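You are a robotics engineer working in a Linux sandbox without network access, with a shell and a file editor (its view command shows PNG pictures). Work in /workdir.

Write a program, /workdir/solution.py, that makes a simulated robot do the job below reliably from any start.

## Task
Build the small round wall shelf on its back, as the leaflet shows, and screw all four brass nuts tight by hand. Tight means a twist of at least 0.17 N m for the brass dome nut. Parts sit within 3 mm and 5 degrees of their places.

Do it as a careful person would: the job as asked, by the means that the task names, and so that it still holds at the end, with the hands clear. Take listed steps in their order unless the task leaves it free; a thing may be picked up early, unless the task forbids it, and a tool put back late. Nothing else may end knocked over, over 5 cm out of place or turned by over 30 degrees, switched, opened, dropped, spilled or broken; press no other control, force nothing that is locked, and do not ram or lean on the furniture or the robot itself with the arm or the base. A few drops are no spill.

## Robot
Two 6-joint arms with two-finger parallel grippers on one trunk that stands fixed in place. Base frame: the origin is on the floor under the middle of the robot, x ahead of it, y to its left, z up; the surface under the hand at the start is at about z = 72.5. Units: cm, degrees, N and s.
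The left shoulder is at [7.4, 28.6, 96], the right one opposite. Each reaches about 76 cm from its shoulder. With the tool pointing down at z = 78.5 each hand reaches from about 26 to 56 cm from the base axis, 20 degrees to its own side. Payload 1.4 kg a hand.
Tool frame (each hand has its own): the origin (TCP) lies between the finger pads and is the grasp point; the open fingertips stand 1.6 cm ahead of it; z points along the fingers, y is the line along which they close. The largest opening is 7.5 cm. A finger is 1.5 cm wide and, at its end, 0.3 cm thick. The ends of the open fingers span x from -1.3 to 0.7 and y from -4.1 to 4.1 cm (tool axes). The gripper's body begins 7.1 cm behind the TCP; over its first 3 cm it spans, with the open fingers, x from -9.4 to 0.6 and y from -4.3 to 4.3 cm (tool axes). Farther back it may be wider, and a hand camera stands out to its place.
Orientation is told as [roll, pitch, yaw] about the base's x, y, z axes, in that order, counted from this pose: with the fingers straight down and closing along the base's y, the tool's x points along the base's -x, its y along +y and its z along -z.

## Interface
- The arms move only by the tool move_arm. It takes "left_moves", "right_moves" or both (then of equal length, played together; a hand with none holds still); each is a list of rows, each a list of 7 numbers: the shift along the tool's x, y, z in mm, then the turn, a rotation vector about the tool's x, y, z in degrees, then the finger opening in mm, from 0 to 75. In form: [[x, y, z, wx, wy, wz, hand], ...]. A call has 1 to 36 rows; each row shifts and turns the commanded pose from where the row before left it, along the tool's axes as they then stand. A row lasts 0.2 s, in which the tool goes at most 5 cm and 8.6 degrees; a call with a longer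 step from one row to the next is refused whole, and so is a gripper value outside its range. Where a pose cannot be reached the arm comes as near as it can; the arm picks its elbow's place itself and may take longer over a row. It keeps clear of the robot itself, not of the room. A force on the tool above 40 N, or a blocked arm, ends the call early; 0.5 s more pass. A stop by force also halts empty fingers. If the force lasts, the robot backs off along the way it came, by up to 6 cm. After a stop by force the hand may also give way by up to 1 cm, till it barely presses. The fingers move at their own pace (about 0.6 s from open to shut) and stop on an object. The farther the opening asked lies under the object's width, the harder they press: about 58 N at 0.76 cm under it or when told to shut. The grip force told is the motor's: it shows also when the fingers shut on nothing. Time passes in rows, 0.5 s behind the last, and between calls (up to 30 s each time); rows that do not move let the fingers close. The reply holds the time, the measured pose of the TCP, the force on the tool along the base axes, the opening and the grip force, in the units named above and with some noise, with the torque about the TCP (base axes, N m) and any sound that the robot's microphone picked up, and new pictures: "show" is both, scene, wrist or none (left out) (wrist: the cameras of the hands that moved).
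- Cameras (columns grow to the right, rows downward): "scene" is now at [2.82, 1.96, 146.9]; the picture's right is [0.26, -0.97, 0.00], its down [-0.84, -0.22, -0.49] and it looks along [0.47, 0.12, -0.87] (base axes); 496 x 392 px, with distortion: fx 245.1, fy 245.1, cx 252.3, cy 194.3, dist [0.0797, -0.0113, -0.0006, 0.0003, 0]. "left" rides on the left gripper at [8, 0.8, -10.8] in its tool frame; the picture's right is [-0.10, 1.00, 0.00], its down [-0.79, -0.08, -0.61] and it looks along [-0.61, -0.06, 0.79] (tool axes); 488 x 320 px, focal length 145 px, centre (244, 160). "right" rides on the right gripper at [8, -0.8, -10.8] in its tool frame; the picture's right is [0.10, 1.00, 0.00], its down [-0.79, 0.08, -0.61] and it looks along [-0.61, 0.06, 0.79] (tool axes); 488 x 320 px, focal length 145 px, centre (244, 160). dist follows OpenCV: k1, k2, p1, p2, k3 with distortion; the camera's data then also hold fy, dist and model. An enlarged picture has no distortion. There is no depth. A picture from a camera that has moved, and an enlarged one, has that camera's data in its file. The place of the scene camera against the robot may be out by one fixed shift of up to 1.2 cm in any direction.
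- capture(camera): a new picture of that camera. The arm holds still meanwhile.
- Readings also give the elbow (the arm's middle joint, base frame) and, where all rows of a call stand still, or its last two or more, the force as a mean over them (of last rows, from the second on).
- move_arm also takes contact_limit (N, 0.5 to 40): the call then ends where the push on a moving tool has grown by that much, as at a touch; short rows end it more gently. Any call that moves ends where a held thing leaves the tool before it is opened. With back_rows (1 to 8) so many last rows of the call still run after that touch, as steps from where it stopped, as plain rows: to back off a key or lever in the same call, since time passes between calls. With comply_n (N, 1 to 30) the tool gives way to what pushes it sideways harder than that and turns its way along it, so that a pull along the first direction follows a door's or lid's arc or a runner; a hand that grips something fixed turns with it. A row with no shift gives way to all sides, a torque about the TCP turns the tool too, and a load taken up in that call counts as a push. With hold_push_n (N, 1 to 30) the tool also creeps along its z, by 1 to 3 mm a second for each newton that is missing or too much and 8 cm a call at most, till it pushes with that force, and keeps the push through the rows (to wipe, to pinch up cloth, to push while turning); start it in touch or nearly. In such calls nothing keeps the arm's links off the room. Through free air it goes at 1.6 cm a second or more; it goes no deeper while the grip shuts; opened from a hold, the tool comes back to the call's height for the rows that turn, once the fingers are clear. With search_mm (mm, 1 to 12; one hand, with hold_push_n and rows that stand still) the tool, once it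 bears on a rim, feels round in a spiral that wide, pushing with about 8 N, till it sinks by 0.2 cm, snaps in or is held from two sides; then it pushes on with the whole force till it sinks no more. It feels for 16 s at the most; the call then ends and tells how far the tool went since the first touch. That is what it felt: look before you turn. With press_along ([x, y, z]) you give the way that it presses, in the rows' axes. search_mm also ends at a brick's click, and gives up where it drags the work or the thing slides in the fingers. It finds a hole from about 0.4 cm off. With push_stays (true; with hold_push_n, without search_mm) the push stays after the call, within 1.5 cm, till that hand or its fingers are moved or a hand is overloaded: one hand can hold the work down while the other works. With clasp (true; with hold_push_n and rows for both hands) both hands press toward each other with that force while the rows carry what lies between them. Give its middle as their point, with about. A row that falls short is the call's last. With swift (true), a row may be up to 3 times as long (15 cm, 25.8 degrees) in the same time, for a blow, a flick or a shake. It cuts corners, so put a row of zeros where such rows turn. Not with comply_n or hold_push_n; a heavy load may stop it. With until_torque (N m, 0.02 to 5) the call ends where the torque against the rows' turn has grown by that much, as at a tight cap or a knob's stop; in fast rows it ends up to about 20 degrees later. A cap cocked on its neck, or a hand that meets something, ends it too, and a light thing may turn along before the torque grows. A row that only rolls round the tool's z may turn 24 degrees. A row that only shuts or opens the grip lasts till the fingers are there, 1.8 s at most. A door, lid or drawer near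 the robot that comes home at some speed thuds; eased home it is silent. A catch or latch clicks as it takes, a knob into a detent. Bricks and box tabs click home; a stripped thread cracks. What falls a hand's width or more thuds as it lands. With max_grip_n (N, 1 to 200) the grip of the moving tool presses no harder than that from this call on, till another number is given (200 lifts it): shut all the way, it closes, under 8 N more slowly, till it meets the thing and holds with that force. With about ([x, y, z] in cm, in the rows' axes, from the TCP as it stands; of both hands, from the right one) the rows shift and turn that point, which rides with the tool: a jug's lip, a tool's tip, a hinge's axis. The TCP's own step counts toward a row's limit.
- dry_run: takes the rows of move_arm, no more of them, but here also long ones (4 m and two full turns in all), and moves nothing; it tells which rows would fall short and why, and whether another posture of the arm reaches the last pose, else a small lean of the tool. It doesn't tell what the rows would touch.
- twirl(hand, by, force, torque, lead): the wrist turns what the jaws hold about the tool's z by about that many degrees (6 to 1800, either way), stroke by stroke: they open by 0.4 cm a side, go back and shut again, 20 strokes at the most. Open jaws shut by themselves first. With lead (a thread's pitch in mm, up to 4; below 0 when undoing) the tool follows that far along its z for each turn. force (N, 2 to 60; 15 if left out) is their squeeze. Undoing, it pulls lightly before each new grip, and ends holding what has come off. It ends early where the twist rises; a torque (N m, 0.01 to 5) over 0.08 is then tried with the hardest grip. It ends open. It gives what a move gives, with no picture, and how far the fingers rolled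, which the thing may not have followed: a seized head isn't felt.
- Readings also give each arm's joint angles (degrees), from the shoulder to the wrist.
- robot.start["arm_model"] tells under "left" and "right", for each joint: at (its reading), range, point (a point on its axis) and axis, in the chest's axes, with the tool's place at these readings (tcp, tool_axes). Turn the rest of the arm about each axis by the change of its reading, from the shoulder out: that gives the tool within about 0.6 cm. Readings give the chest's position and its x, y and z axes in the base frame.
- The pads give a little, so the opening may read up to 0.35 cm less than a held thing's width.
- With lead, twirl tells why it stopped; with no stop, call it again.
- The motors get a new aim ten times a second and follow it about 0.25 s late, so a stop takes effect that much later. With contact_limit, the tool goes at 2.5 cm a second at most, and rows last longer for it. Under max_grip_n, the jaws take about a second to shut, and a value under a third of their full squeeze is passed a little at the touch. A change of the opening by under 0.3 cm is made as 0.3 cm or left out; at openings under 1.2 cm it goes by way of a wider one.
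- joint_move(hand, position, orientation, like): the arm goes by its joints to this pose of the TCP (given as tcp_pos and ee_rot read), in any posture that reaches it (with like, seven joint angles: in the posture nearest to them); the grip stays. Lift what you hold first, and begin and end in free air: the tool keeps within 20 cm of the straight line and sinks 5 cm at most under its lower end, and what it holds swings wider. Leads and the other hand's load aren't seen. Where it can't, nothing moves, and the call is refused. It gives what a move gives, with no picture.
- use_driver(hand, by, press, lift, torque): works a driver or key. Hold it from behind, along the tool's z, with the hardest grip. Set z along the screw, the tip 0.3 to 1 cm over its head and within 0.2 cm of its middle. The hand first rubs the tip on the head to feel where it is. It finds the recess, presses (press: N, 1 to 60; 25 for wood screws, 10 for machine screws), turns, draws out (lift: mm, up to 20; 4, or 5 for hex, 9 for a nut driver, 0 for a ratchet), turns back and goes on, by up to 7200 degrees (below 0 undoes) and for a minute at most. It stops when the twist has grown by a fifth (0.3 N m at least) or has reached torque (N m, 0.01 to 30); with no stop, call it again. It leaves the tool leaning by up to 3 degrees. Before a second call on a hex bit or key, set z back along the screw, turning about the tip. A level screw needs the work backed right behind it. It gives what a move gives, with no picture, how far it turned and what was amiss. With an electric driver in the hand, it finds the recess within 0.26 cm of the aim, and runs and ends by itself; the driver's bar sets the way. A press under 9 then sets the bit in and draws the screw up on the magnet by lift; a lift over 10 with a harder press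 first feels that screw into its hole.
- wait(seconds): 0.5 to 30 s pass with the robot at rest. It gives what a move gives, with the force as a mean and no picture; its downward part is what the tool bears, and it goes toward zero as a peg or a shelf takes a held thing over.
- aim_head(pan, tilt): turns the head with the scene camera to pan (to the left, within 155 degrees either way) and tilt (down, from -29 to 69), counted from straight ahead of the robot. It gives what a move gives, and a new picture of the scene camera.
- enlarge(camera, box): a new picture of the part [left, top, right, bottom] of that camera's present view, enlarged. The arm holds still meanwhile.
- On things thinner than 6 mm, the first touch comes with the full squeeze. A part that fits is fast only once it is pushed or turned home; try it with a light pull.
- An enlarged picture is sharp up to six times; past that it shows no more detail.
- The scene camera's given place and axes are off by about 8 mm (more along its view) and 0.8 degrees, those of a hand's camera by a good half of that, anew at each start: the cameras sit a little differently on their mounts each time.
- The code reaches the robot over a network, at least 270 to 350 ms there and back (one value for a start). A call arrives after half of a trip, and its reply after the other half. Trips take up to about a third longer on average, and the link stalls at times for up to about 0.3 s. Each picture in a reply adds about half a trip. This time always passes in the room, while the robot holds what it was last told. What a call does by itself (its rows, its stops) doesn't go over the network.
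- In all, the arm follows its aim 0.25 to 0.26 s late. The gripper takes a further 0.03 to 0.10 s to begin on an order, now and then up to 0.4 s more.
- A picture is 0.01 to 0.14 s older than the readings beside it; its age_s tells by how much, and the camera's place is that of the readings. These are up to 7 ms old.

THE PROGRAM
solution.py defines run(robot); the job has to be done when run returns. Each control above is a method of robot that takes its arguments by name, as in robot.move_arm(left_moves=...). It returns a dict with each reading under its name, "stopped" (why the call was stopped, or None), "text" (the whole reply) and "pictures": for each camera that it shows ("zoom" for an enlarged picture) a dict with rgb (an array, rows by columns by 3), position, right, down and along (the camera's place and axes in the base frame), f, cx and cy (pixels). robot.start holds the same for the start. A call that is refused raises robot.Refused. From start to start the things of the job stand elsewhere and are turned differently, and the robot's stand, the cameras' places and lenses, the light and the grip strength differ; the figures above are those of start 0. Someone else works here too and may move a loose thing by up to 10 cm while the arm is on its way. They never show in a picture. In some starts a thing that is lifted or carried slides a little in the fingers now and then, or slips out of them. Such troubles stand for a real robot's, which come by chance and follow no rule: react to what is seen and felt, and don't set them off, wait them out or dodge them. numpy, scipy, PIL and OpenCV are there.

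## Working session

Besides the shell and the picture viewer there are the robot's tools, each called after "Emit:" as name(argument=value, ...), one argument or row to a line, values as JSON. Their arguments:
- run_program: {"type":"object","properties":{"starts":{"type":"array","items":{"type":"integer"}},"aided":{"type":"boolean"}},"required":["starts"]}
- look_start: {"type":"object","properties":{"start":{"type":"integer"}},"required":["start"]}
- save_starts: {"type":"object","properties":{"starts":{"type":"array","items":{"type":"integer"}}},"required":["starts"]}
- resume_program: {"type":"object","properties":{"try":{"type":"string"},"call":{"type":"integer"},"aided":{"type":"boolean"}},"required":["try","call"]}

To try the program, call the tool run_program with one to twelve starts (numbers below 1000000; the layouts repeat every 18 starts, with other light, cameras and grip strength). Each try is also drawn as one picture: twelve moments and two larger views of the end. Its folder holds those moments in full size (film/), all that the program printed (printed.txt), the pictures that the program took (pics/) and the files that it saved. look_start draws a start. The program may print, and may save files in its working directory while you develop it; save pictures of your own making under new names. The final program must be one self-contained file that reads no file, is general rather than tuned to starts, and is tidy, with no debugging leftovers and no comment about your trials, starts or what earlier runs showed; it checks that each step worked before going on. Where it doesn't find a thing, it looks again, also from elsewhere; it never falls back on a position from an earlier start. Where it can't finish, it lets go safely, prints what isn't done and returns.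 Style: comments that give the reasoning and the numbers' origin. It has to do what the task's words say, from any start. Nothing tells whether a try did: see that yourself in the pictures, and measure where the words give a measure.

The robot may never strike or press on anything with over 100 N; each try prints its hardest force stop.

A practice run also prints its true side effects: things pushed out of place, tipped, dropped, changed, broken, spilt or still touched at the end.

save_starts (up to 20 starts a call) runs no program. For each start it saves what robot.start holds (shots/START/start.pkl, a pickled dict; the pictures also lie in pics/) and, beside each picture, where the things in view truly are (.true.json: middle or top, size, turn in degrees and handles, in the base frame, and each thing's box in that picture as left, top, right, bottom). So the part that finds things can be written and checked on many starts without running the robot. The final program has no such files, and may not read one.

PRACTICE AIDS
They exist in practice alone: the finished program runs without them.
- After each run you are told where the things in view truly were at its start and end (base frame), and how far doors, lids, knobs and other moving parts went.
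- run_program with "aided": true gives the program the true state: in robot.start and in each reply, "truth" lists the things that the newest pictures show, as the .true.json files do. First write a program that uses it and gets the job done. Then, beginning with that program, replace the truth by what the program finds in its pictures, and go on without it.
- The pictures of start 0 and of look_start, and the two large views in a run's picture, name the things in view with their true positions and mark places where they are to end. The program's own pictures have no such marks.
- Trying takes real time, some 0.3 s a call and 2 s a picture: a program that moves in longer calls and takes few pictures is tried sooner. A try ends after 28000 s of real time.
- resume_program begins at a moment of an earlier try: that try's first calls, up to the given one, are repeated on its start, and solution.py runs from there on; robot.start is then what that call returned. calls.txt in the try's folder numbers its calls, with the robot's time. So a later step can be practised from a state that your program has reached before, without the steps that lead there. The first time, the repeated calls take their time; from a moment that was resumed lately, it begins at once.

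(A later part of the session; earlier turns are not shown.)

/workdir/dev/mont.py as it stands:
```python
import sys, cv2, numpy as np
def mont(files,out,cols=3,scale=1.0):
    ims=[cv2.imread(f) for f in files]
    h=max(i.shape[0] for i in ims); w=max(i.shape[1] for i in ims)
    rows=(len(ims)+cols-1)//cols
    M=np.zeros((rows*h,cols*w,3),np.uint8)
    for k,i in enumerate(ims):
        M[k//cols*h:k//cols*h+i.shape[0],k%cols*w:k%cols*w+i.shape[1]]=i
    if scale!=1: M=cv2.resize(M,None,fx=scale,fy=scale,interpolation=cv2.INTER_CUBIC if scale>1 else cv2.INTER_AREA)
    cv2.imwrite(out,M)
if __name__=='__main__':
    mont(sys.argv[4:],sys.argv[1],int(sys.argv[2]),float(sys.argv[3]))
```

```bash
cd /workdir; cat src/20_vision.py
```

```text
# ---------------------------------------------------------------- seeing

class Frame:
    """A pose that pictures can improve, with the covariance of its twist."""

    def __init__(self, T, cov=None):
        self.T, self.cov = T.copy(), cov


class Body:
    """A shape that rides on a frame; parts that move together share one."""

    def __init__(self, shape, frame, offset=np.eye(4)):
        self.shape, self.frame, self.offset = shape, frame, offset

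    @property
    def T(self):
        return self.frame.T @ self.offset


def camera_pose(data):
    axes = np.array([data["right"], data["down"], data["along"]], float).T
    return pose(data["position"], Rotation.from_matrix(axes).as_matrix())


class Picture:
    """An undistorted picture from a camera that sits at `mount` on `frame`."""

    def __init__(self, data, frame, mount=np.eye(4), blockers=()):
        self.image = data["rgb"].astype(np.float32)
        self.size = np.array(self.image.shape[1::-1])
        self.f, self.centre = data["f"], np.array([data["cx"], data["cy"]]) - 0.5
        self.frame, self.mount, self.blockers = frame, mount, list(blockers)

    @property
    def T(self):
        return self.frame.T @ self.mount

    def project(self, points):
        p = apply(inverse(self.T), points)
        return self.f * p[..., :2] / np.maximum(p[..., 2:], 1e-3) + self.centre

    def slope(self, points):
        """How each point's pixel moves when the point does: 2 x 3 a point."""
        R = self.T[:3, :3]
        p = apply(inverse(self.T), points)
        return self.f / p[:, 2, None, None] * (R.T[:2] - (p[:, :2] / p[:, 2:])[:, :, None] * R[:, 2])

    def on_level(self, pixel, z):
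        """The point at height z that shows at this pixel."""
        ray = self.T[:3, :3] @ np.r_[(np.asarray(pixel) - self.centre) / self.f, 1.0]
        return self.T[:3, 3] + ray * (z - self.T[2, 3]) / ray[2]

    def sample(self, pixels, image=None):
        pixels = np.asarray(pixels, np.float32)
        return cv2.remap(self.image if image is None else image, pixels[..., 0], pixels[..., 1],
                         cv2.INTER_LINEAR, borderMode=cv2.BORDER_REPLICATE)

    def edge_field(self, blur):
        """Edge strength by direction (as a doubled angle), less its wider mean so that grain counts little."""
        smooth = cv2.GaussianBlur(self.image, (0, 0), 0.8)
        gx, gy = cv2.Sobel(smooth, -1, 1, 0) / 8, cv2.Sobel(smooth, -1, 0, 1) / 8
        xx, xy, yy = (gx * gx).mean(2), (gx * gy).mean(2), (gy * gy).mean(2)
        strength = np.sqrt(xx + yy) + 1e-3
        field = np.dstack([xx - yy, 2 * xy]) / (strength * (strength + 8))[..., None]
        return cv2.GaussianBlur(field, (0, 0), blur) - 0.6 * cv2.GaussianBlur(field, (0, 0), 3 * blur + 2)

    def nearest_edges(self, pixels, normals, reach):
        """For each point, how far along its normal the likeliest edge lies, and how strong it is."""
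        steps = np.arange(-reach - 3, reach + 3.01, 0.5)
        line = pixels[:, None] + steps[:, None] * normals[:, None]
        beside = normals[:, None, ::-1] * [1, -1]
        profile = sum(self.sample(line + k * beside) for k in (-1, 0, 1)) / 3
        taps = np.arange(-5, 6) * 0.5
        kernel = taps * np.exp(-taps ** 2)
        slope = cv2.filter2D(profile, -1, (kernel / (kernel @ taps))[None].astype(np.float32))
        strength, steps = np.sqrt((slope[:, 5:-5] ** 2).mean(2)), steps[6:-6]
        left, middle, right = strength[:, :-2], strength[:, 1:-1], strength[:, 2:]
        peaks = (middle >= left) & (middle > right) & (middle > 2.5)
        merit = peaks * np.sqrt(middle) * np.exp(-2 * (steps / reach) ** 2)
        best = np.arange(len(pixels)), merit.argmax(1)
        a, b, c = left[best], middle[best], right[best]
        return steps[best[1]] + 0.25 * (a - c) / np.minimum(a - 2 * b + c, -1e-6), b * peaks[best]


def hidden(eye, points, solids, rings):
    """Which points a solid or a hoop's ring hides from the eye."""
    rays, out = points - eye, np.zeros(len(points), bool)
    for A, b in solids:
        speed = rays @ A.T
        with np.errstate(divide="ignore", invalid="ignore"):
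            meets = (b - A @ eye) / speed
        out |= np.where(speed < 0, meets, 0).max(1).clip(0) < np.where(speed >= 0, meets, 1).min(1).clip(max=1)
    for T in rings:
        start, rays = apply(inverse(T), eye), (points - eye) @ T[:3, :3]
        for z in (0.1, HOOP_THICK - 0.1):
            share = (z - start[2]) / np.where(abs(rays[:, 2]) < 1e-6, 1e-6, rays[:, 2])
            radius = np.linalg.norm(start[:2] + share[:, None] * rays[:, :2], axis=1)
            out |= (share > 0) & (share < 0.998) & (radius > RING_INNER + 0.02) & (radius < RING_OUTER - 0.02)
    return out


class Outline:
    """The edge points of one body that one picture should show."""

    def __init__(self, picture, body, others):
        self.picture, self.body = picture, body
        eye = apply(inverse(body.T), picture.T[:3, 3])
        edges = body.shape.edges_from(eye)
        points = apply(body.T, edges[:, 0])
        depth = apply(inverse(picture.T), points)[:, 2].clip(1e-3)
        pixels = picture.project(points)
        view = unit(eye - edges[:, 0])
        facing = np.einsum("nfk,nk->nf", unit(edges[:, 2:]), view)
        widths = np.einsum("nfk,nk->nf", edges[:, 2:], view) * (picture.f / depth)[:, None]
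        # Edges under 4 px apart run together; points closer than 3 px tell nothing new.
        weight = np.where(widths > 0.7, widths / 4, 1).min(1).clip(0.15, 1) ** 2 * (widths.max(1) / 3).clip(0, 1)
        spaced = np.arange(len(edges)) * 0.618 % 1 < SAMPLE * picture.f / depth / 3
        keep = np.flatnonzero(spaced & (facing.max(1) > 0.1) & (depth > 2)
                              & (pixels > 4).all(1) & (pixels < picture.size - 5).all(1))
        solids = picture.blockers + [placed(s, b.T) for b in others for s in b.shape.solids]
        keep = keep[~hidden(picture.T[:3, 3], points[keep], solids, [b.T for b in others if b.shape.ring])]
        self.edges, self.weight = edges[keep], weight[keep]

    def place(self):
        """The points in the base frame, their pixels and the edge's normal in the picture."""
        points = apply(self.body.T, self.edges[:, 0])
        along = np.einsum("nij,nj->ni", self.picture.slope(points), self.edges[:, 1] @ self.body.T[:3, :3].T)
        return points, self.picture.project(points), unit(along)[:, ::-1] * [1, -1]

    def jacobian(self, points, free):
        """How the pixels move with the twists of the free frames."""
        slope = self.picture.slope(points)
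        J = np.zeros((len(points), 2, 6 * len(free)))
        for k, frame in enumerate(free):
            sign = (frame is self.body.frame) - (frame is self.picture.frame)
            if sign:
                lever = (points - frame.T[:3, 3])[:, None]
                J[:, :, 6 * k:6 * k + 6] = sign * np.concatenate([slope, np.cross(lever, slope)], 2)
        return J


def outlines(pictures, bodies, others=()):
    found = [Outline(picture, body, [*bodies, *others]) for picture in pictures for body in bodies]
    return [outline for outline in found if len(outline.edges) > 2]


def joint_covariance(frames):
    cov = np.zeros((6 * len(frames),) * 2)
    for k, frame in enumerate(frames):
        cov[6 * k:6 * k + 6, 6 * k:6 * k + 6] = frame.cov
    return cov


def coarse_fit(pictures, bodies, free, others):
    """Draws poses from the frames' uncertainty and closes in on those that lie best on edges."""
    seen = outlines(pictures, bodies, others)
    if not seen:
        return
    stride = 1 + sum(len(o.edges) for o in seen) // 600
    views = []
    for picture in pictures:
        parts = []
        for outline in (o for o in seen if o.picture is picture):
            points, pixels, n = (a[::stride] for a in outline.place())
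            direction = np.stack([n[:, 0] ** 2 - n[:, 1] ** 2, 2 * n[:, 0] * n[:, 1]], 1)
            parts.append((pixels, outline.jacobian(points, free), direction))
        if parts:
            views.append((picture, *map(np.concatenate, zip(*parts))))
    random = np.random.default_rng(0)
    mean, cov = np.zeros(6 * len(free)), joint_covariance(free)
    prior = np.linalg.inv(cov)
    for _ in range(9):
        twists = mean + random.standard_normal((900, len(mean))) @ np.linalg.cholesky(cov).T
        score, widest = 0, 0
        for picture, pixels, J, direction in views:
            moves = (twists @ J.reshape(-1, len(mean)).T).reshape(len(twists), -1, 2)
            scatter = moves.std(0).mean()
            widest = max(widest, scatter)
            field = picture.edge_field(np.clip(scatter / 4, 1.0, 5.0))
            score = score + np.einsum("cnk,nk->c", picture.sample(pixels + moves, field), direction)
        score -= 0.01 * np.ptp(score) * np.einsum("ci,ij,cj->c", twists, prior, twists) / 2
        best = twists[np.argsort(-score)[:30]]
        mean, cov = best[:10].mean(0), 0.7 * np.cov(best.T) + 0.12 * cov
        if widest < 1.5:
            break
    for k, frame in enumerate(free):
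        frame.T = twisted(frame.T, mean[6 * k:6 * k + 6])


def fit(pictures, bodies, free, others=(), coarse=True):
    """Moves the free frames till the bodies' edges lie on the pictures' edges.

    `others` only hide things. Returns for each body the share of its edge points
    that found an edge within a pixel, and how many points there were.
    """
    starts, prior = [frame.T for frame in free], np.linalg.inv(joint_covariance(free))
    if coarse and free:
        coarse_fit(pictures, bodies, free, others)
    information, seen = prior, []
    for number, reach in enumerate((5, 3.5, 2.5, 2, 2) if free else (2,)):
        if number in (0, 2):
            seen = outlines(pictures, bodies, others)
        for outline in seen:
            _, pixels, normals = outline.place()
            offset, outline.strength = outline.picture.nearest_edges(pixels, normals, reach)
            outline.found = pixels + offset[:, None] * normals
        for _ in range(3 if free else 0):
            information = prior.copy()
            pull = prior @ np.concatenate([twist_between(f.T, T) for f, T in zip(free, starts)])
            for outline in seen:
                points, pixels, normals = outline.place()
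                J = np.einsum("ni,nij->nj", normals, outline.jacobian(points, free))
                miss = ((outline.found - pixels) * normals).sum(1)
                # Neighbouring points err alike, so each counts as if it were 1.4 px uncertain.
                weight = 0.5 * outline.weight * (outline.strength / 15).clip(0, 1)
                weight /= 1 + (miss / (0.25 * reach)) ** 2
                information += J.T @ (J * weight[:, None])
                pull += J.T @ (miss * weight)
            step = np.linalg.solve(information, pull)
            for k, frame in enumerate(free):
                frame.T = twisted(frame.T, step[6 * k:6 * k + 6])
    cov = np.linalg.inv(information)
    for k, frame in enumerate(free):
        frame.cov = cov[6 * k:6 * k + 6, 6 * k:6 * k + 6]
    hits = {body: [] for body in bodies}
    for outline in seen:
        _, pixels, normals = outline.place()
        miss = ((outline.found - pixels) * normals).sum(1)
        hits[outline.body].extend((abs(miss) < 1) & (outline.strength > 3.5))
    return {body: (np.mean(hit) if hit else 0.0, len(hit)) for body, hit in hits.items()}


def support(result, bodies):
    """The share of the edge points of these bodies that a fit found."""
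    return sum(result[b][0] * result[b][1] for b in bodies) / max(sum(result[b][1] for b in bodies), 1)


def search_level(picture, shape, z, centre, half, yaws, count=1):
    """The best poses of a shape standing at height z within `half` (x, y) of a centre."""
    field = picture.edge_field(max(1.0, 0.4 * picture.f / np.linalg.norm(picture.T[:3, 3] - np.r_[centre, z])))
    grid = np.stack(np.meshgrid(np.arange(-half[0], half[0], 0.7), np.arange(-half[1], half[1], 0.7), [0]), -1)
    grid, found = grid.reshape(-1, 3), []
    for yaw in yaws:
        body = Body(shape, Frame(upright(np.r_[centre, z], yaw)))
        outline = Outline(picture, body, [body])
        if len(outline.edges) < 10:
            continue
        points, _, n = (a[::1 + len(outline.edges) // 130] for a in outline.place())
        direction = np.stack([n[:, 0] ** 2 - n[:, 1] ** 2, 2 * n[:, 0] * n[:, 1]], 1)
        pixels = picture.project(points + grid[:, None])
        inside = ((pixels > 0) & (pixels < picture.size - 1)).all(2)
        score = (np.einsum("cnk,nk->cn", picture.sample(pixels, field), direction) * inside).mean(1)
        found += [(score[k], shifted(body.T, grid[k])) for k in np.argsort(-score)[:60]]
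    best = []
    for _, T in sorted(found, key=lambda item: -item[0]):
        if all(np.linalg.norm(T[:3, 3] - other[:3, 3]) > 4 for other in best):
            best.append(T)
    return best[:count]


def view_box(data, T, points, margin):
    """The box of a camera's plain picture that holds these points with a margin (cm) round them."""
    p = apply(inverse(T), points)
    p[:, 2] = p[:, 2].clip(2)
    flat = p[:, :2] / p[:, 2:]
    k = data.get("dist", (0, 0))
    radius = (flat ** 2).sum(1, keepdims=True).clip(max=3)
    pixels = data["f"] * flat * (1 + k[0] * radius + k[1] * radius ** 2) + [data["cx"], data["cy"]]
    size = np.array(data["rgb"].shape[1::-1], float)
    pad = margin * data["f"] / p[:, 2:]
    low, high = (pixels - pad).min(0).clip(0, size), (pixels + pad).max(0).clip(0, size)
    half = size / 2 * np.clip(((high - low) / size).max(), 1 / 6, 1)    # sharp up to six times
    middle = np.clip((low + high) / 2, half, size - half)
    return [int(round(v)) for v in (*(middle - half), *(middle + half))]
```

```bash
cd /workdir; cat dev/base.py dev/kin.py dev/arm0.py
```

```text
import numpy as np, cv2, pickle, time
from scipy.spatial.transform import Rotation as Rot
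R0=np.diag([-1.,1.,-1.])
def rpy(r): return Rot.from_euler('xyz',r,degrees=True).as_matrix()@R0
def pose(r,h): return np.array(r[h+'_tcp_pos'],float), rpy(r[h+'_ee_rot'])
def rows_to(p,R,p1,R1,w,step=4.0,turn=8.0,n=None):
    rv=Rot.from_matrix(R.T@R1).as_rotvec()
    k=max(1,int(np.ceil(np.linalg.norm(p1-p)/step)),int(np.ceil(np.degrees(np.linalg.norm(rv))/turn)))
    if n: k=max(k,n)
    out=[];Rc=R
    for i in range(k):
        d=Rc.T@(p1-p)/k*10
        out.append([*map(float,d),*map(float,np.degrees(rv)/k),float(w)])
        Rc=Rc@Rot.from_rotvec(rv/k).as_matrix()
    return out
class B:
    def __init__(s,robot):
        s.robot=robot; s.r=robot.start; s.cmd={h:pose(s.r,h) for h in('left','right')}; s.w={'left':75,'right':75}; s.log=[]
    def go(s,h,p,o,w=None,step=4.0,n=None,hold=0,**k):
        if w is not None: s.w[h]=w
        R1=rpy(o) if np.ndim(o)==1 else o
        rows=rows_to(*s.cmd[h],np.array(p,float),R1,s.w[h],step,n=n)+[[0,0,0,0,0,0,s.w[h]]]*hold
        while rows:
            s.r=s.robot.move_arm(**{h+'_moves':rows[:36]},**k); rows=rows[36:]
        s.cmd[h]=(np.array(p,float),R1)
        s.say(h,'go %s %s'%(np.round(p,2),np.round(o,1) if np.ndim(o)==1 else ''))
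        return s.r
    def say(s,h,m):
        r=s.r
        print(h[0],m,'->',r[h+'_tcp_pos'],r[h+'_ee_rot'],'F',r[h+'_wrist_force'],'M',r[h+'_moment'],'w',r[h+'_width'],'g',r[h+'_gripper_force'],'q',r[h+'_joint angles'],'t',r['t'],r['stopped'] or '')
    def keep(s,name,r):
        s.log.append((name,r)); pickle.dump(s.log,open('log.pkl','wb'))
class Kin:
    J=[0,1,3,4,5,6]
    def __init__(s,start,h):
        m=start['arm_model'][h]; c=np.array([0,0,96.])
        s.at=np.array(m['at'])[s.J]; s.rng=np.array(m['range'])[s.J]
        s.pt=np.array(m['point'])[s.J]+c; a=np.array(m['axis'])[s.J]; s.ax=a/np.linalg.norm(a,axis=1)[:,None]
        s.p0=np.array(m['tcp'])+c; s.R0=Rot.from_matrix(np.array(m['tool_axes']).T).as_matrix()
    def fk(s,q,full=False):
        R=np.eye(3);t=np.zeros(3);P=[];A=[]
        Rs=Rot.from_rotvec(s.ax*np.radians(np.asarray(q)-s.at)[:,None]).as_matrix()
        for i in range(6):
            P.append(R@s.pt[i]+t);A.append(R@s.ax[i])
            t=t+R@(s.pt[i]-Rs[i]@s.pt[i]);R=R@Rs[i]
        p=R@s.p0+t
        if full: return p,R@s.R0,np.array(P),np.array(A)
        return p,R@s.R0
    def ik(s,p,R,q=None,it=60):
        q=np.array(s.at if q is None else q,float)
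        for _ in range(it):
            pc,Rc,P,A=s.fk(q,True)
            e=np.r_[p-pc,20*Rot.from_matrix(R@Rc.T).as_rotvec()]
            if np.linalg.norm(e)<1e-4: break
            J=np.r_[np.cross(A,pc-P).T,20*A.T]
            d=np.degrees(np.linalg.solve(J.T@J+0.05*np.eye(6),J.T@e))
            q=np.clip(q+d*min(1,15/np.abs(d).max()),s.rng[:,0],s.rng[:,1])
        return q,np.linalg.norm(e)
class Arm:
    def __init__(s,robot,h,log):
        s.robot=robot;s.h=h;s.K=Kin(robot.start,h);s.log=log;s.w=75.
        s.read(robot.start);s.qc=s.q.copy()
    def read(s,r):
        s.r=r;p,R=pose(r,s.h);q0=np.array(r[s.h+'_joint angles'])[Kin.J]
        pc,Rc,P,A=s.K.fk(q0,True);J=np.radians(np.r_[np.cross(A,pc-P).T,A.T])
        e=np.r_[p-pc,Rot.from_matrix(R@Rc.T).as_rotvec()];W=np.r_[[1/.012]*3,[1/np.radians(.04)]*3]
        s.res=e
        s.q=q0+np.linalg.lstsq(np.r_[J*W[:,None],np.eye(6)/.04],np.r_[e*W,np.zeros(6)],rcond=None)[0]
        s.tau=np.r_[np.cross(A,pc-P).T/100,A.T].T@np.r_[r[s.h+'_wrist_force'],r[s.h+'_moment']]
    def play(s,qs,**k):
        rows=[];p,R=s.K.fk(s.qc)
        for q in qs:
            p1,R1=s.K.fk(q);rows.append([*map(float,R.T@(p1-p)*10),*map(float,np.degrees(Rot.from_matrix(R.T@R1).as_rotvec())),s.w]);p,R=p1,R1
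        for i in range(0,len(rows),36):
            r=s.robot.move_arm(**{s.h+'_moves':rows[i:i+36]},**k)
            if r['stopped'] or 'reach' in r['text']: print('STOP',r['text'])
        s.qc=np.array(qs[-1]);s.read(r)
        s.log.append(('mv',s.h,s.qc.copy(),s.q.copy(),s.tau.copy(),s.res.copy(),r['t']))
    def toq(s,q,hold=0,n=1):
        p,R=s.K.fk(s.qc);p1,R1=s.K.fk(q)
        n=max(n,int(max(np.linalg.norm(p1-p)/3,np.abs(q-s.qc).max()/5,np.degrees(Rot.from_matrix(R.T@R1).magnitude())/6))+1)
        s.play([s.qc+(q-s.qc)*(i+1)/n for i in range(n)]+[q]*hold)
    def sol(s,p,o):
        q,e=s.K.ik(np.array(p,float),rpy(o),np.r_[s.qc[0],30,80,60,90,0]);assert e<.01,(p,o,q);return q
```

View /workdir/start0/pics/000_scene.png

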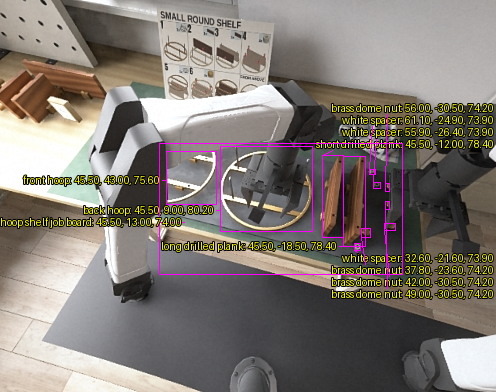

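```bash
cd /workdir; cat dev/p1.py; cat dev/cal3.py; cat dev/cal.py dev/cal2.py; cat dev/reach.py; cat shots/0/*scene*.true.json 2>/dev/null | head -c 3000; ls shots/0 shots/0/pics
```

```text
log=[]
def run(robot):
    try: run2(robot)
    finally: pickle.dump(log,open('log.pkl','wb'))
def run2(robot):
    np.set_printoptions(precision=2,suppress=True,linewidth=200)
    A={h:Arm(robot,h,log) for h in('left','right')};log.append(('start',robot.start))
    L,R=A['left'],A['right']
    L.toq(L.sol([22,58,98],[0,0,40]))
    sc=robot.aim_head(pan=-10,tilt=50)['pictures']['scene']
    def szoom(P,half,tag):
        X=np.array([sc['right'],sc['down'],sc['along']])@(P-sc['position']);u=sc['f']*X[:2]/X[2]+[sc['cx'],sc['cy']]
        r=robot.enlarge(camera='scene',box=[int(u[0]-half),int(u[1]-half*.79),int(u[0]+half),int(u[1]+half*.79)]);log.append(('pic','scene',tag,R.qc.copy(),R.q.copy(),r['pictures']['zoom'],R.r['right_width']))
    def hz(box,tag):
        r=robot.enlarge(camera='right',box=box);log.append(('pic','right',tag,R.qc.copy(),R.q.copy(),r['pictures']['zoom'],R.r['right_width']))
    for o in ([0,-50,0],):
        R.toq(R.sol([45,-25,110],o),2)
    q=R.q.copy();q[5]=-75;q[0]=25;R.toq(q,2);szoom(R.K.fk(R.q)[0]-3*R.K.fk(R.q)[1][:,2],50,'side')
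    q[5]=100;R.toq(q,2);szoom(R.K.fk(R.q)[0]-3*R.K.fk(R.q)[1][:,2],60,'side2')
    R.toq(R.sol([20,-58,98],[0,0,-40]),2)
    for w in(75,50,25,0):
        R.w=w;R.play([R.qc]*5);hz([174,120,314,212],'w%d'%w)
    R.w=75
    R.toq(R.sol([40,-20,95],[0,-10,0]));
    R.toq(R.sol([43,0,88],[0,-30,40]),3);hz([200,110,290,170],'rod');hz([94,10,394,206],'rod')
    R.toq(R.sol([40,-20,95],[0,-10,0]));
    R.toq(R.sol([42,-29.8,78.5],[0,-10,0]),3);hz([194,100,294,166],'nut')
    R.toq(R.sol([42,-29.8,75.6],[0,-10,0]),3,6);hz([194,110,294,176],'nut');R.w=0;R.play([R.qc]*6);hz([204,120,284,172],'nut');print(R.r['text'])
    R.toq(R.sol([40,-25,95],[0,-10,0]));R.toq(R.sol([45,-25,110],[0,-50,0]))
    q=np.array([20,20,70,-30,90,0.]);R.toq(q,2);szoom(R.K.fk(R.q)[0],40,'nutheld');print(R.r['text'])
import sys,pickle; sys.path.insert(0,'dev')
from vis0 import *
exec(open('dev/kin.py').read())
np.set_printoptions(precision=2,suppress=True,linewidth=200)
am,D=pickle.load(open('dev/cal.pkl','rb'));K=Kin({'arm_model':am},'right');D=[d for d in D if d[5][0]<.375]
M=T4([8,-.8,-10.8],Rot.from_matrix(np.array([[.1,1,0],[-.79,.08,-.61],[-.61,.06,.79]]).T).as_matrix())
def feats(d,use):
    q=d[2];p,R,P,A=K.fk(q,True);J=np.radians(np.r_[np.cross(A,p-P).T,A.T*20]);F=[J*3,np.r_[np.c_[R*.4,np.zeros((3,3))],np.c_[np.zeros((3,3)),R*.2]]]
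    ms=[(P[2],1,2),(P[3],1,3),(p-10*R[:,2]-4*R[:,0],.8,6)]
    tau=np.array([sum(m*np.cross(c-P[j],-Z)@A[j] for c,m,k in ms if j<k) for j in range(6)])/10
    if 'g' in use:F.append(J*tau*1)
    if 'e' in use:F.append(J*(d[1]-q)*.5)
    if 's' in use:F+=[J*np.sin(np.radians(q))*2,J*np.cos(np.radians(q))*2]
    if '2' in use:F+=[J*np.sin(2*np.radians(q)),J*np.cos(2*np.radians(q))]
    if 'b' in use:F.append(np.r_[np.c_[np.eye(3),np.cross(np.eye(3),p-P[0]).T*.01],np.c_[np.zeros((3,3)),np.eye(3)*.2]]*.3)
    T=d[4]@inv(M);return np.hstack(F),np.r_[T[:3,3]-p,20*rvec(T[:3,:3]@R.T)]
for use in('','g','e','ge','ges','ges2','geb','gesb'):
    H,y=zip(*[feats(d,use) for d in D]);H=np.vstack(H);y=np.concatenate(y)
    x=np.linalg.solve(H.T@H/.07**2+np.eye(H.shape[1]),H.T@y/.07**2);r=(y-H@x).reshape(-1,6)
    print(use,r.std(0)*[10,10,10,2.9,2.9,2.9])
    if use in('ge','ges','gesb'):print(x.reshape(-1,6))
import sys; sys.path.insert(0,'dev')
from geo2 import *
exec(open('dev/kin.py').read())
np.set_printoptions(precision=2,suppress=True,linewidth=200)
G.update(ro=15.44,ri=14.59,rh=.82,bx0=5.01,bw=.76,bh=.82,y0=11.2,y1=9.4,rr=.29,hr=.38,fz=1.77,fbz=0,fbh=.82,py0=11.2,pr=.37)
L=pickle.load(open(sys.argv[1],'rb'));K=Kin(L[0][1],'right');O=np.array([45.5,9,73.4]);D=[]
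last=None;hist=[]
for l in L:
    if l[0]=='mv' and l[1]=='right': hist.append(l[3]);qc=l[2]
    if l[0]!='pic':continue
    p=Pic(l[5]);p.hand=True;p.T[:3,3]-=O
    coarse(p,G,app(p.T,[0,-.3,13.4]),6,11,3*p.f/145);e=fitcam([p],G,[8,6,4,3,2,2,1.5]);T=p.T.copy();T[:3,3]+=O
    D.append((l[2],l[3],l[4],p.T0,T,e))
pickle.dump((L[0][1]['arm_model'],D),open('dev/cal.pkl','wb'))
import sys,pickle; sys.path.insert(0,'dev')
from vis0 import *
from scipy.optimize import least_squares
exec(open('dev/kin.py').read())
np.set_printoptions(precision=2,suppress=True,linewidth=200)
am,D=pickle.load(open('dev/cal.pkl','rb'));K=Kin({'arm_model':am},'right')
Ms=[inv(T4(*K.fk(d[2])))@d[3] for d in D];M=np.mean(Ms,0);M[:3,:3]=Rot.from_matrix(M[:3,:3]).as_matrix()
print('mount',M,np.std([m[:3,3] for m in Ms],0))
for d in D:
    Tt=d[4]@inv(M);q,e=K.ik(Tt[:3,3],Tt[:3,:3],d[2]);T0=d[3]@inv(M)
    print(d[0],np.round(d[5][0],2),np.round(d[2]),'e',np.round(d[1]-d[2],1),'dq',q-d[2],'dp',Tt[:3,3]-T0[:3,3],'dr',np.degrees(rvec(T0[:3,:3].T@Tt[:3,:3])))
import sys,pickle; sys.path.insert(0,'dev')
from vis0 import *
exec(open('dev/kin.py').read())
R0=np.diag([-1.,1.,-1.]);st=pickle.load(open('shots/0/start.pkl','rb'));K={h:Kin(st,h) for h in('left','right')}
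def O(yaw,t): return Rot.from_euler('yz',[-t,yaw],degrees=True).as_matrix()@R0
def ok(h,p,R):
    k=K[h];b=k.pt[0];a=np.degrees(np.arctan2(p[1]-b[1],p[0]-b[0]))*(1 if h=='right' else -1)
    q,e=k.ik(np.array(p,float),R,[a,35,70,60,90,0],30);return e<.01 and q[2]>32 and q[3]<83 and abs(q[5])<112 and q[1]>-20
for xc,yc in((35.5,14),(35.5,-1),(40.5,9),(45.5,-1),(45.5,4),(45.5,9),(50.5,4),(50.5,9)):
    out=[]
    for off in(0,3,6,9):
        ts=[t for t in range(0,70,5) if ok('right',[xc+5,yc-off,87.5+7],O(90,t))]
        out.append((off,ts[:1]+ts[-1:]))
    print(xc,yc,'long',out)
    for h,s in(('right',-1),('left',1),('right',1)):
        p=[xc+5,yc+s*11.2,89.5];b=K[h].pt[0];a=np.degrees(np.arctan2(p[1]-b[1],p[0]-b[0]))
        print('    nut',h,s,[(t,20*sum(ok(h,p,O(a+y,t)) for y in range(-110,111,20))) for t in(0,10,20,30,40)])
shots/0:
pics
start.pkl

shots/0/pics:
000_left.json
000_left.png
000_left.true.json
000_right.json
000_right.png
000_right.true.json
000_scene.json
000_scene.png
000_scene.true.json
```

```bash
cd /workdir; cat shots/0/pics/000_scene.true.json | tr -d ' \n' | head -c 3500; echo; python3 - <<'E'
import pickle
s=pickle.load(open('shots/0/start.pkl','rb'))
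print(s.keys())
print(s['arm_model'])
for k,v in s['pictures'].items(): print(k,{a:(b if a!='rgb' else b.shape) for a,b in v.items()})
E
ls runs/010_start0 runs/010_start0/pics runs/006_start0/pics; cat runs/010_start0/calls.txt | head -20
```

```text
{"time_s":0.0,"things":[{"name":"fronthoop","centre":[45.5,43.0,75.6],"size":[30.9,30.9,0.9],"yaw":-90.0,"tilt":0,"foot_top_z":[75.2,76.1],"box":[166,151,216,204]},{"name":"longdrilledplank","centre":[45.5,-18.5,78.4],"size":[26.2,1.4,10.0],"yaw":180.0,"tilt":0,"foot_top_z":[73.4,83.4],"box":[343,156,365,246]},{"name":"shortdrilledplank","centre":[45.5,-12.0,78.4],"size":[23.8,1.4,10.0],"yaw":180.0,"tilt":0,"foot_top_z":[73.4,83.4],"box":[322,155,343,237]},{"name":"whitespacer","centre":[32.6,-21.6,73.9],"size":[1.6,1.6,1.0],"yaw":126.0,"tilt":0,"foot_top_z":[73.4,74.4],"box":[354,243,360,250]},{"name":"whitespacer","centre":[55.9,-26.4,73.9],"size":[1.6,1.6,1.0],"yaw":21.0,"tilt":0,"foot_top_z":[73.4,74.4],"box":[373,182,380,188]},{"name":"whitespacer","centre":[61.1,-24.9,73.9],"size":[1.6,1.6,1.0],"yaw":-155.0,"tilt":0,"foot_top_z":[73.4,74.4],"box":[369,169,375,174]},{"name":"whitespacer","centre":[46.6,-22.1,73.9],"size":[1.6,1.6,1.0],"yaw":16.0,"tilt":0,"foot_top_z":[73.4,74.4]},{"name":"brassdomenut","centre":[37.8,-23.6,74.2],"size":[2.5,2.5,1.7],"yaw":25.0,"tilt":0,"foot_top_z":[73.4,75.1],"box":[361,228,370,237]},{"name":"brassdomenut","centre":[42.0,-30.5,74.2],"size":[2.5,2.5,1.7],"yaw":90.0,"tilt":0,"foot_top_z":[73.4,75.1],"box":[384,223,395,230]},{"name":"brassdomenut","centre":[49.0,-30.5,74.2],"size":[2.5,2.5,1.7],"yaw":90.0,"tilt":0,"foot_top_z":[73.4,75.1],"box":[385,201,389,209]},{"name":"brassdomenut","centre":[56.0,-30.5,74.2],"size":[2.5,2.5,1.7],"yaw":90.0,"tilt":0,"foot_top_z":[73.4,75.1],"box":[385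,183,389,191]},{"name":"backhoop","centre":[45.5,9.0,80.2],"size":[30.9,30.9,13.6],"yaw":-90.0,"tilt":0,"foot_top_z":[73.4,87.0],"box":[220,146,312,231]},{"name":"hoopshelfjobboard","centre":[45.5,13.0,74.0],"size":[94.0,34.0,3.1],"yaw":-90.0,"tilt":0,"foot_top_z":[72.5,75.6],"box":[159,143,402,274]}]}
dict_keys(['stopped', 'text', 't', 'left_tcp_pos', 'left_ee_rot', 'left_wrist_force', 'left_moment', 'left_width', 'left_gripper_force', 'left_joint angles', 'left_elbow', 'right_tcp_pos', 'right_ee_rot', 'right_wrist_force', 'right_moment', 'right_width', 'right_gripper_force', 'right_joint angles', 'right_elbow', 'chest position', 'chest axes', 'head pan, tilt', 'pictures', 'arm_model'])
{'left': {'at': [46.18, 20.69, 0.0, 85.99, 73.14, 90.65, 45.37], 'range': [[-148.0, 173.0], [-88.0, 118.0], [0.0, 0.0], [2.0, 175.0], [-88.0, 88.0], [2.0, 178.0], [-118.0, 118.0]], 'point': [[6.0, 30.0, -4.09], [7.38, 28.56, 0.0], [7.38, 28.56, 0.0], [13.84, 21.83, 24.7], [31.28, 3.65, 23.41], [34.04, 0.79, 16.03], [31.34, 3.66, 12.48]], 'axis': [[0.0, 0.0, -1.0], [0.7215, 0.6924, 0.0], [0.0, 0.0, 0.0], [0.7215, 0.6924, 0.0], [0.7215, 0.6924, 0.0], [0.6924, -0.7215, 0.0031], [-0.0104, -0.0057, 0.9999]], 'slides': [False, False, False, False, False, False, False], 'tcp': [27.08, 3.79, -0.66], 'tool_axes': [[-0.9998, 0.0142, -0.0103], [0.0141, 0.9999, 0.0058], [0.0104, 0.0057, -0.9999]]}, 'right': {'at': [10.4, 5.82, 0.0, 104.65, 69.23, 89.35, 9.99], 'range': [[-148.0, 173.0], [-88.0, 118.0], [0.0, 0.0], [2.0, 175.0], [-88.0, 88.0], [2.0, 178.0], [-118.0, 118.0]], 'point': [[6.0, -30.0, -4.09], [7.97, -29.64, 0.0], [7.97, -29.64, 0.0], [10.6, -29.15, 26.26], [35.24, -24.63, 23.32], [39.16, -23.91, 15.94], [35.29, -24.58, 12.39]], 'axis': [[0.0, 0.0, 1.0], [-0.1806, 0.9836, 0.0], [0.0, 0.0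, 0.0], [-0.1806, 0.9836, 0.0], [-0.1806, 0.9836, 0.0], [-0.9836, -0.1806, -0.0054], [0.0033, 0.0122, -0.9999]], 'slides': [False, False, False, False, False, False, False], 'tcp': [30.93, -24.46, -0.72], 'tool_axes': [[-1.0, -0.0073, -0.0033], [-0.0073, 0.9999, 0.0121], [0.0033, 0.0122, -0.9999]]}}
scene {'position': array([  2.82,   1.96, 146.9 ]), 'right': array([ 0.2551, -0.9669,  0.    ]), 'down': array([-0.844 , -0.2227, -0.4879]), 'along': array([ 0.4718,  0.1245, -0.8729]), 'f': 245.1, 'cx': 252.3, 'cy': 194.3, 'fy': 245.1, 'dist': array([ 0.0797, -0.0113, -0.0006,  0.0003,  0.    ]), 'model': 'radial', 'age_s': 0.044, 'rgb': (392, 496, 3)}
right {'position': array([ 22.95, -25.53, 105.98]), 'right': array([-0.1042,  0.9945,  0.0119]), 'down': array([0.7842, 0.0748, 0.6159]), 'along': array([ 0.6116,  0.0735, -0.7878]), 'f': 144.6, 'cx': 244.0, 'cy': 160.0, 'age_s': 0.049, 'rgb': (320, 488, 3)}
left {'position': array([ 19.01,   4.64, 106.14]), 'right': array([0.1121, 0.9936, 0.0068]), 'down': array([ 0.7794, -0.0921,  0.6198]), 'along': array([ 0.6166, -0.0642, -0.7847]), 'f': 144.6, 'cx': 244.0, 'cy': 160.0, 'age_s': 0.046, 'rgb': (320, 488, 3)}
runs/006_start0/pics:
000_left.json
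000_left.png
000_right.json
000_right.png
000_scene.json
000_scene.png
005_scene.json
005_scene.png
006_zoom.json
006_zoom.png
007_zoom.json
007_zoom.png
008_zoom.json
008_zoom.png
012_right.json
012_right.png
013_zoom.json
013_zoom.png
014_zoom.json
014_zoom.png
016_right.json
016_right.png
019_right.json
019_right.png
021_right.json
021_right.png
022_zoom.json
022_zoom.png
025_right.json
025_right.png
027_right.json
027_right.png
028_zoom.json
028_zoom.png
031_right.json
031_right.png
033_right.json
033_right.png
036_right.json
036_right.png
038_right.json
038_right.png
041_right.json
041_right.png
043_right.json
043_right.png
046_right.json
046_right.png
048_right.json
048_right.png
050_right.json
050_right.png
053_right.json
053_right.png
054_zoom.json
054_zoom.png
058_right.json
058_right.png
060_right.json
060_right.png

runs/010_start0:
calls.txt
film
film.png
log.pkl
pics
printed.txt
solution.py

runs/010_start0/pics:
000_left.json
000_left.png
000_right.json
000_right.png
000_scene.json
000_scene.png
002_scene.json
002_scene.png
006_zoom.json
006_zoom.png
010_zoom.json
010_zoom.png
014_zoom.json
014_zoom.png
016_zoom.json
016_zoom.png
019_zoom.json
019_zoom.png
021_zoom.json
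021_zoom.png
025_zoom.json
025_zoom.png
026_zoom.json
026_zoom.png
030_zoom.json
030_zoom.png
033_zoom.json
033_zoom.png
035_zoom.json
035_zoom.png
1 4.9 s move_arm
2 6.6 s aim_head
3 9.8 s move_arm
4 14.5 s move_arm
5 14.9 s enlarge
6 23.2 s move_arm
7 24.6 s move_arm
8 24.9 s enlarge
9 31.4 s move_arm
10 33.3 s move_arm
11 33.7 s enlarge
12 35.9 s move_arm
13 36.3 s enlarge
14 38.6 s move_arm
15 39.0 s enlarge
16 41.2 s move_arm
17 41.6 s enlarge
18 45.9 s move_arm
19 48.9 s move_arm
20 49.3 s enlarge
```

```bash
cd /workdir; python3 dev/mont.py dev/m.png 3 1 runs/010_start0/pics/0{06,10,14,21,25,26,30,33,35}_zoom.png; python3 dev/mont.py dev/m2.png 2 1.5 runs/006_start0/pics/005_scene.png runs/006_start0/pics/00{6,7,8}_zoom.png
```

```text
(no output)
```

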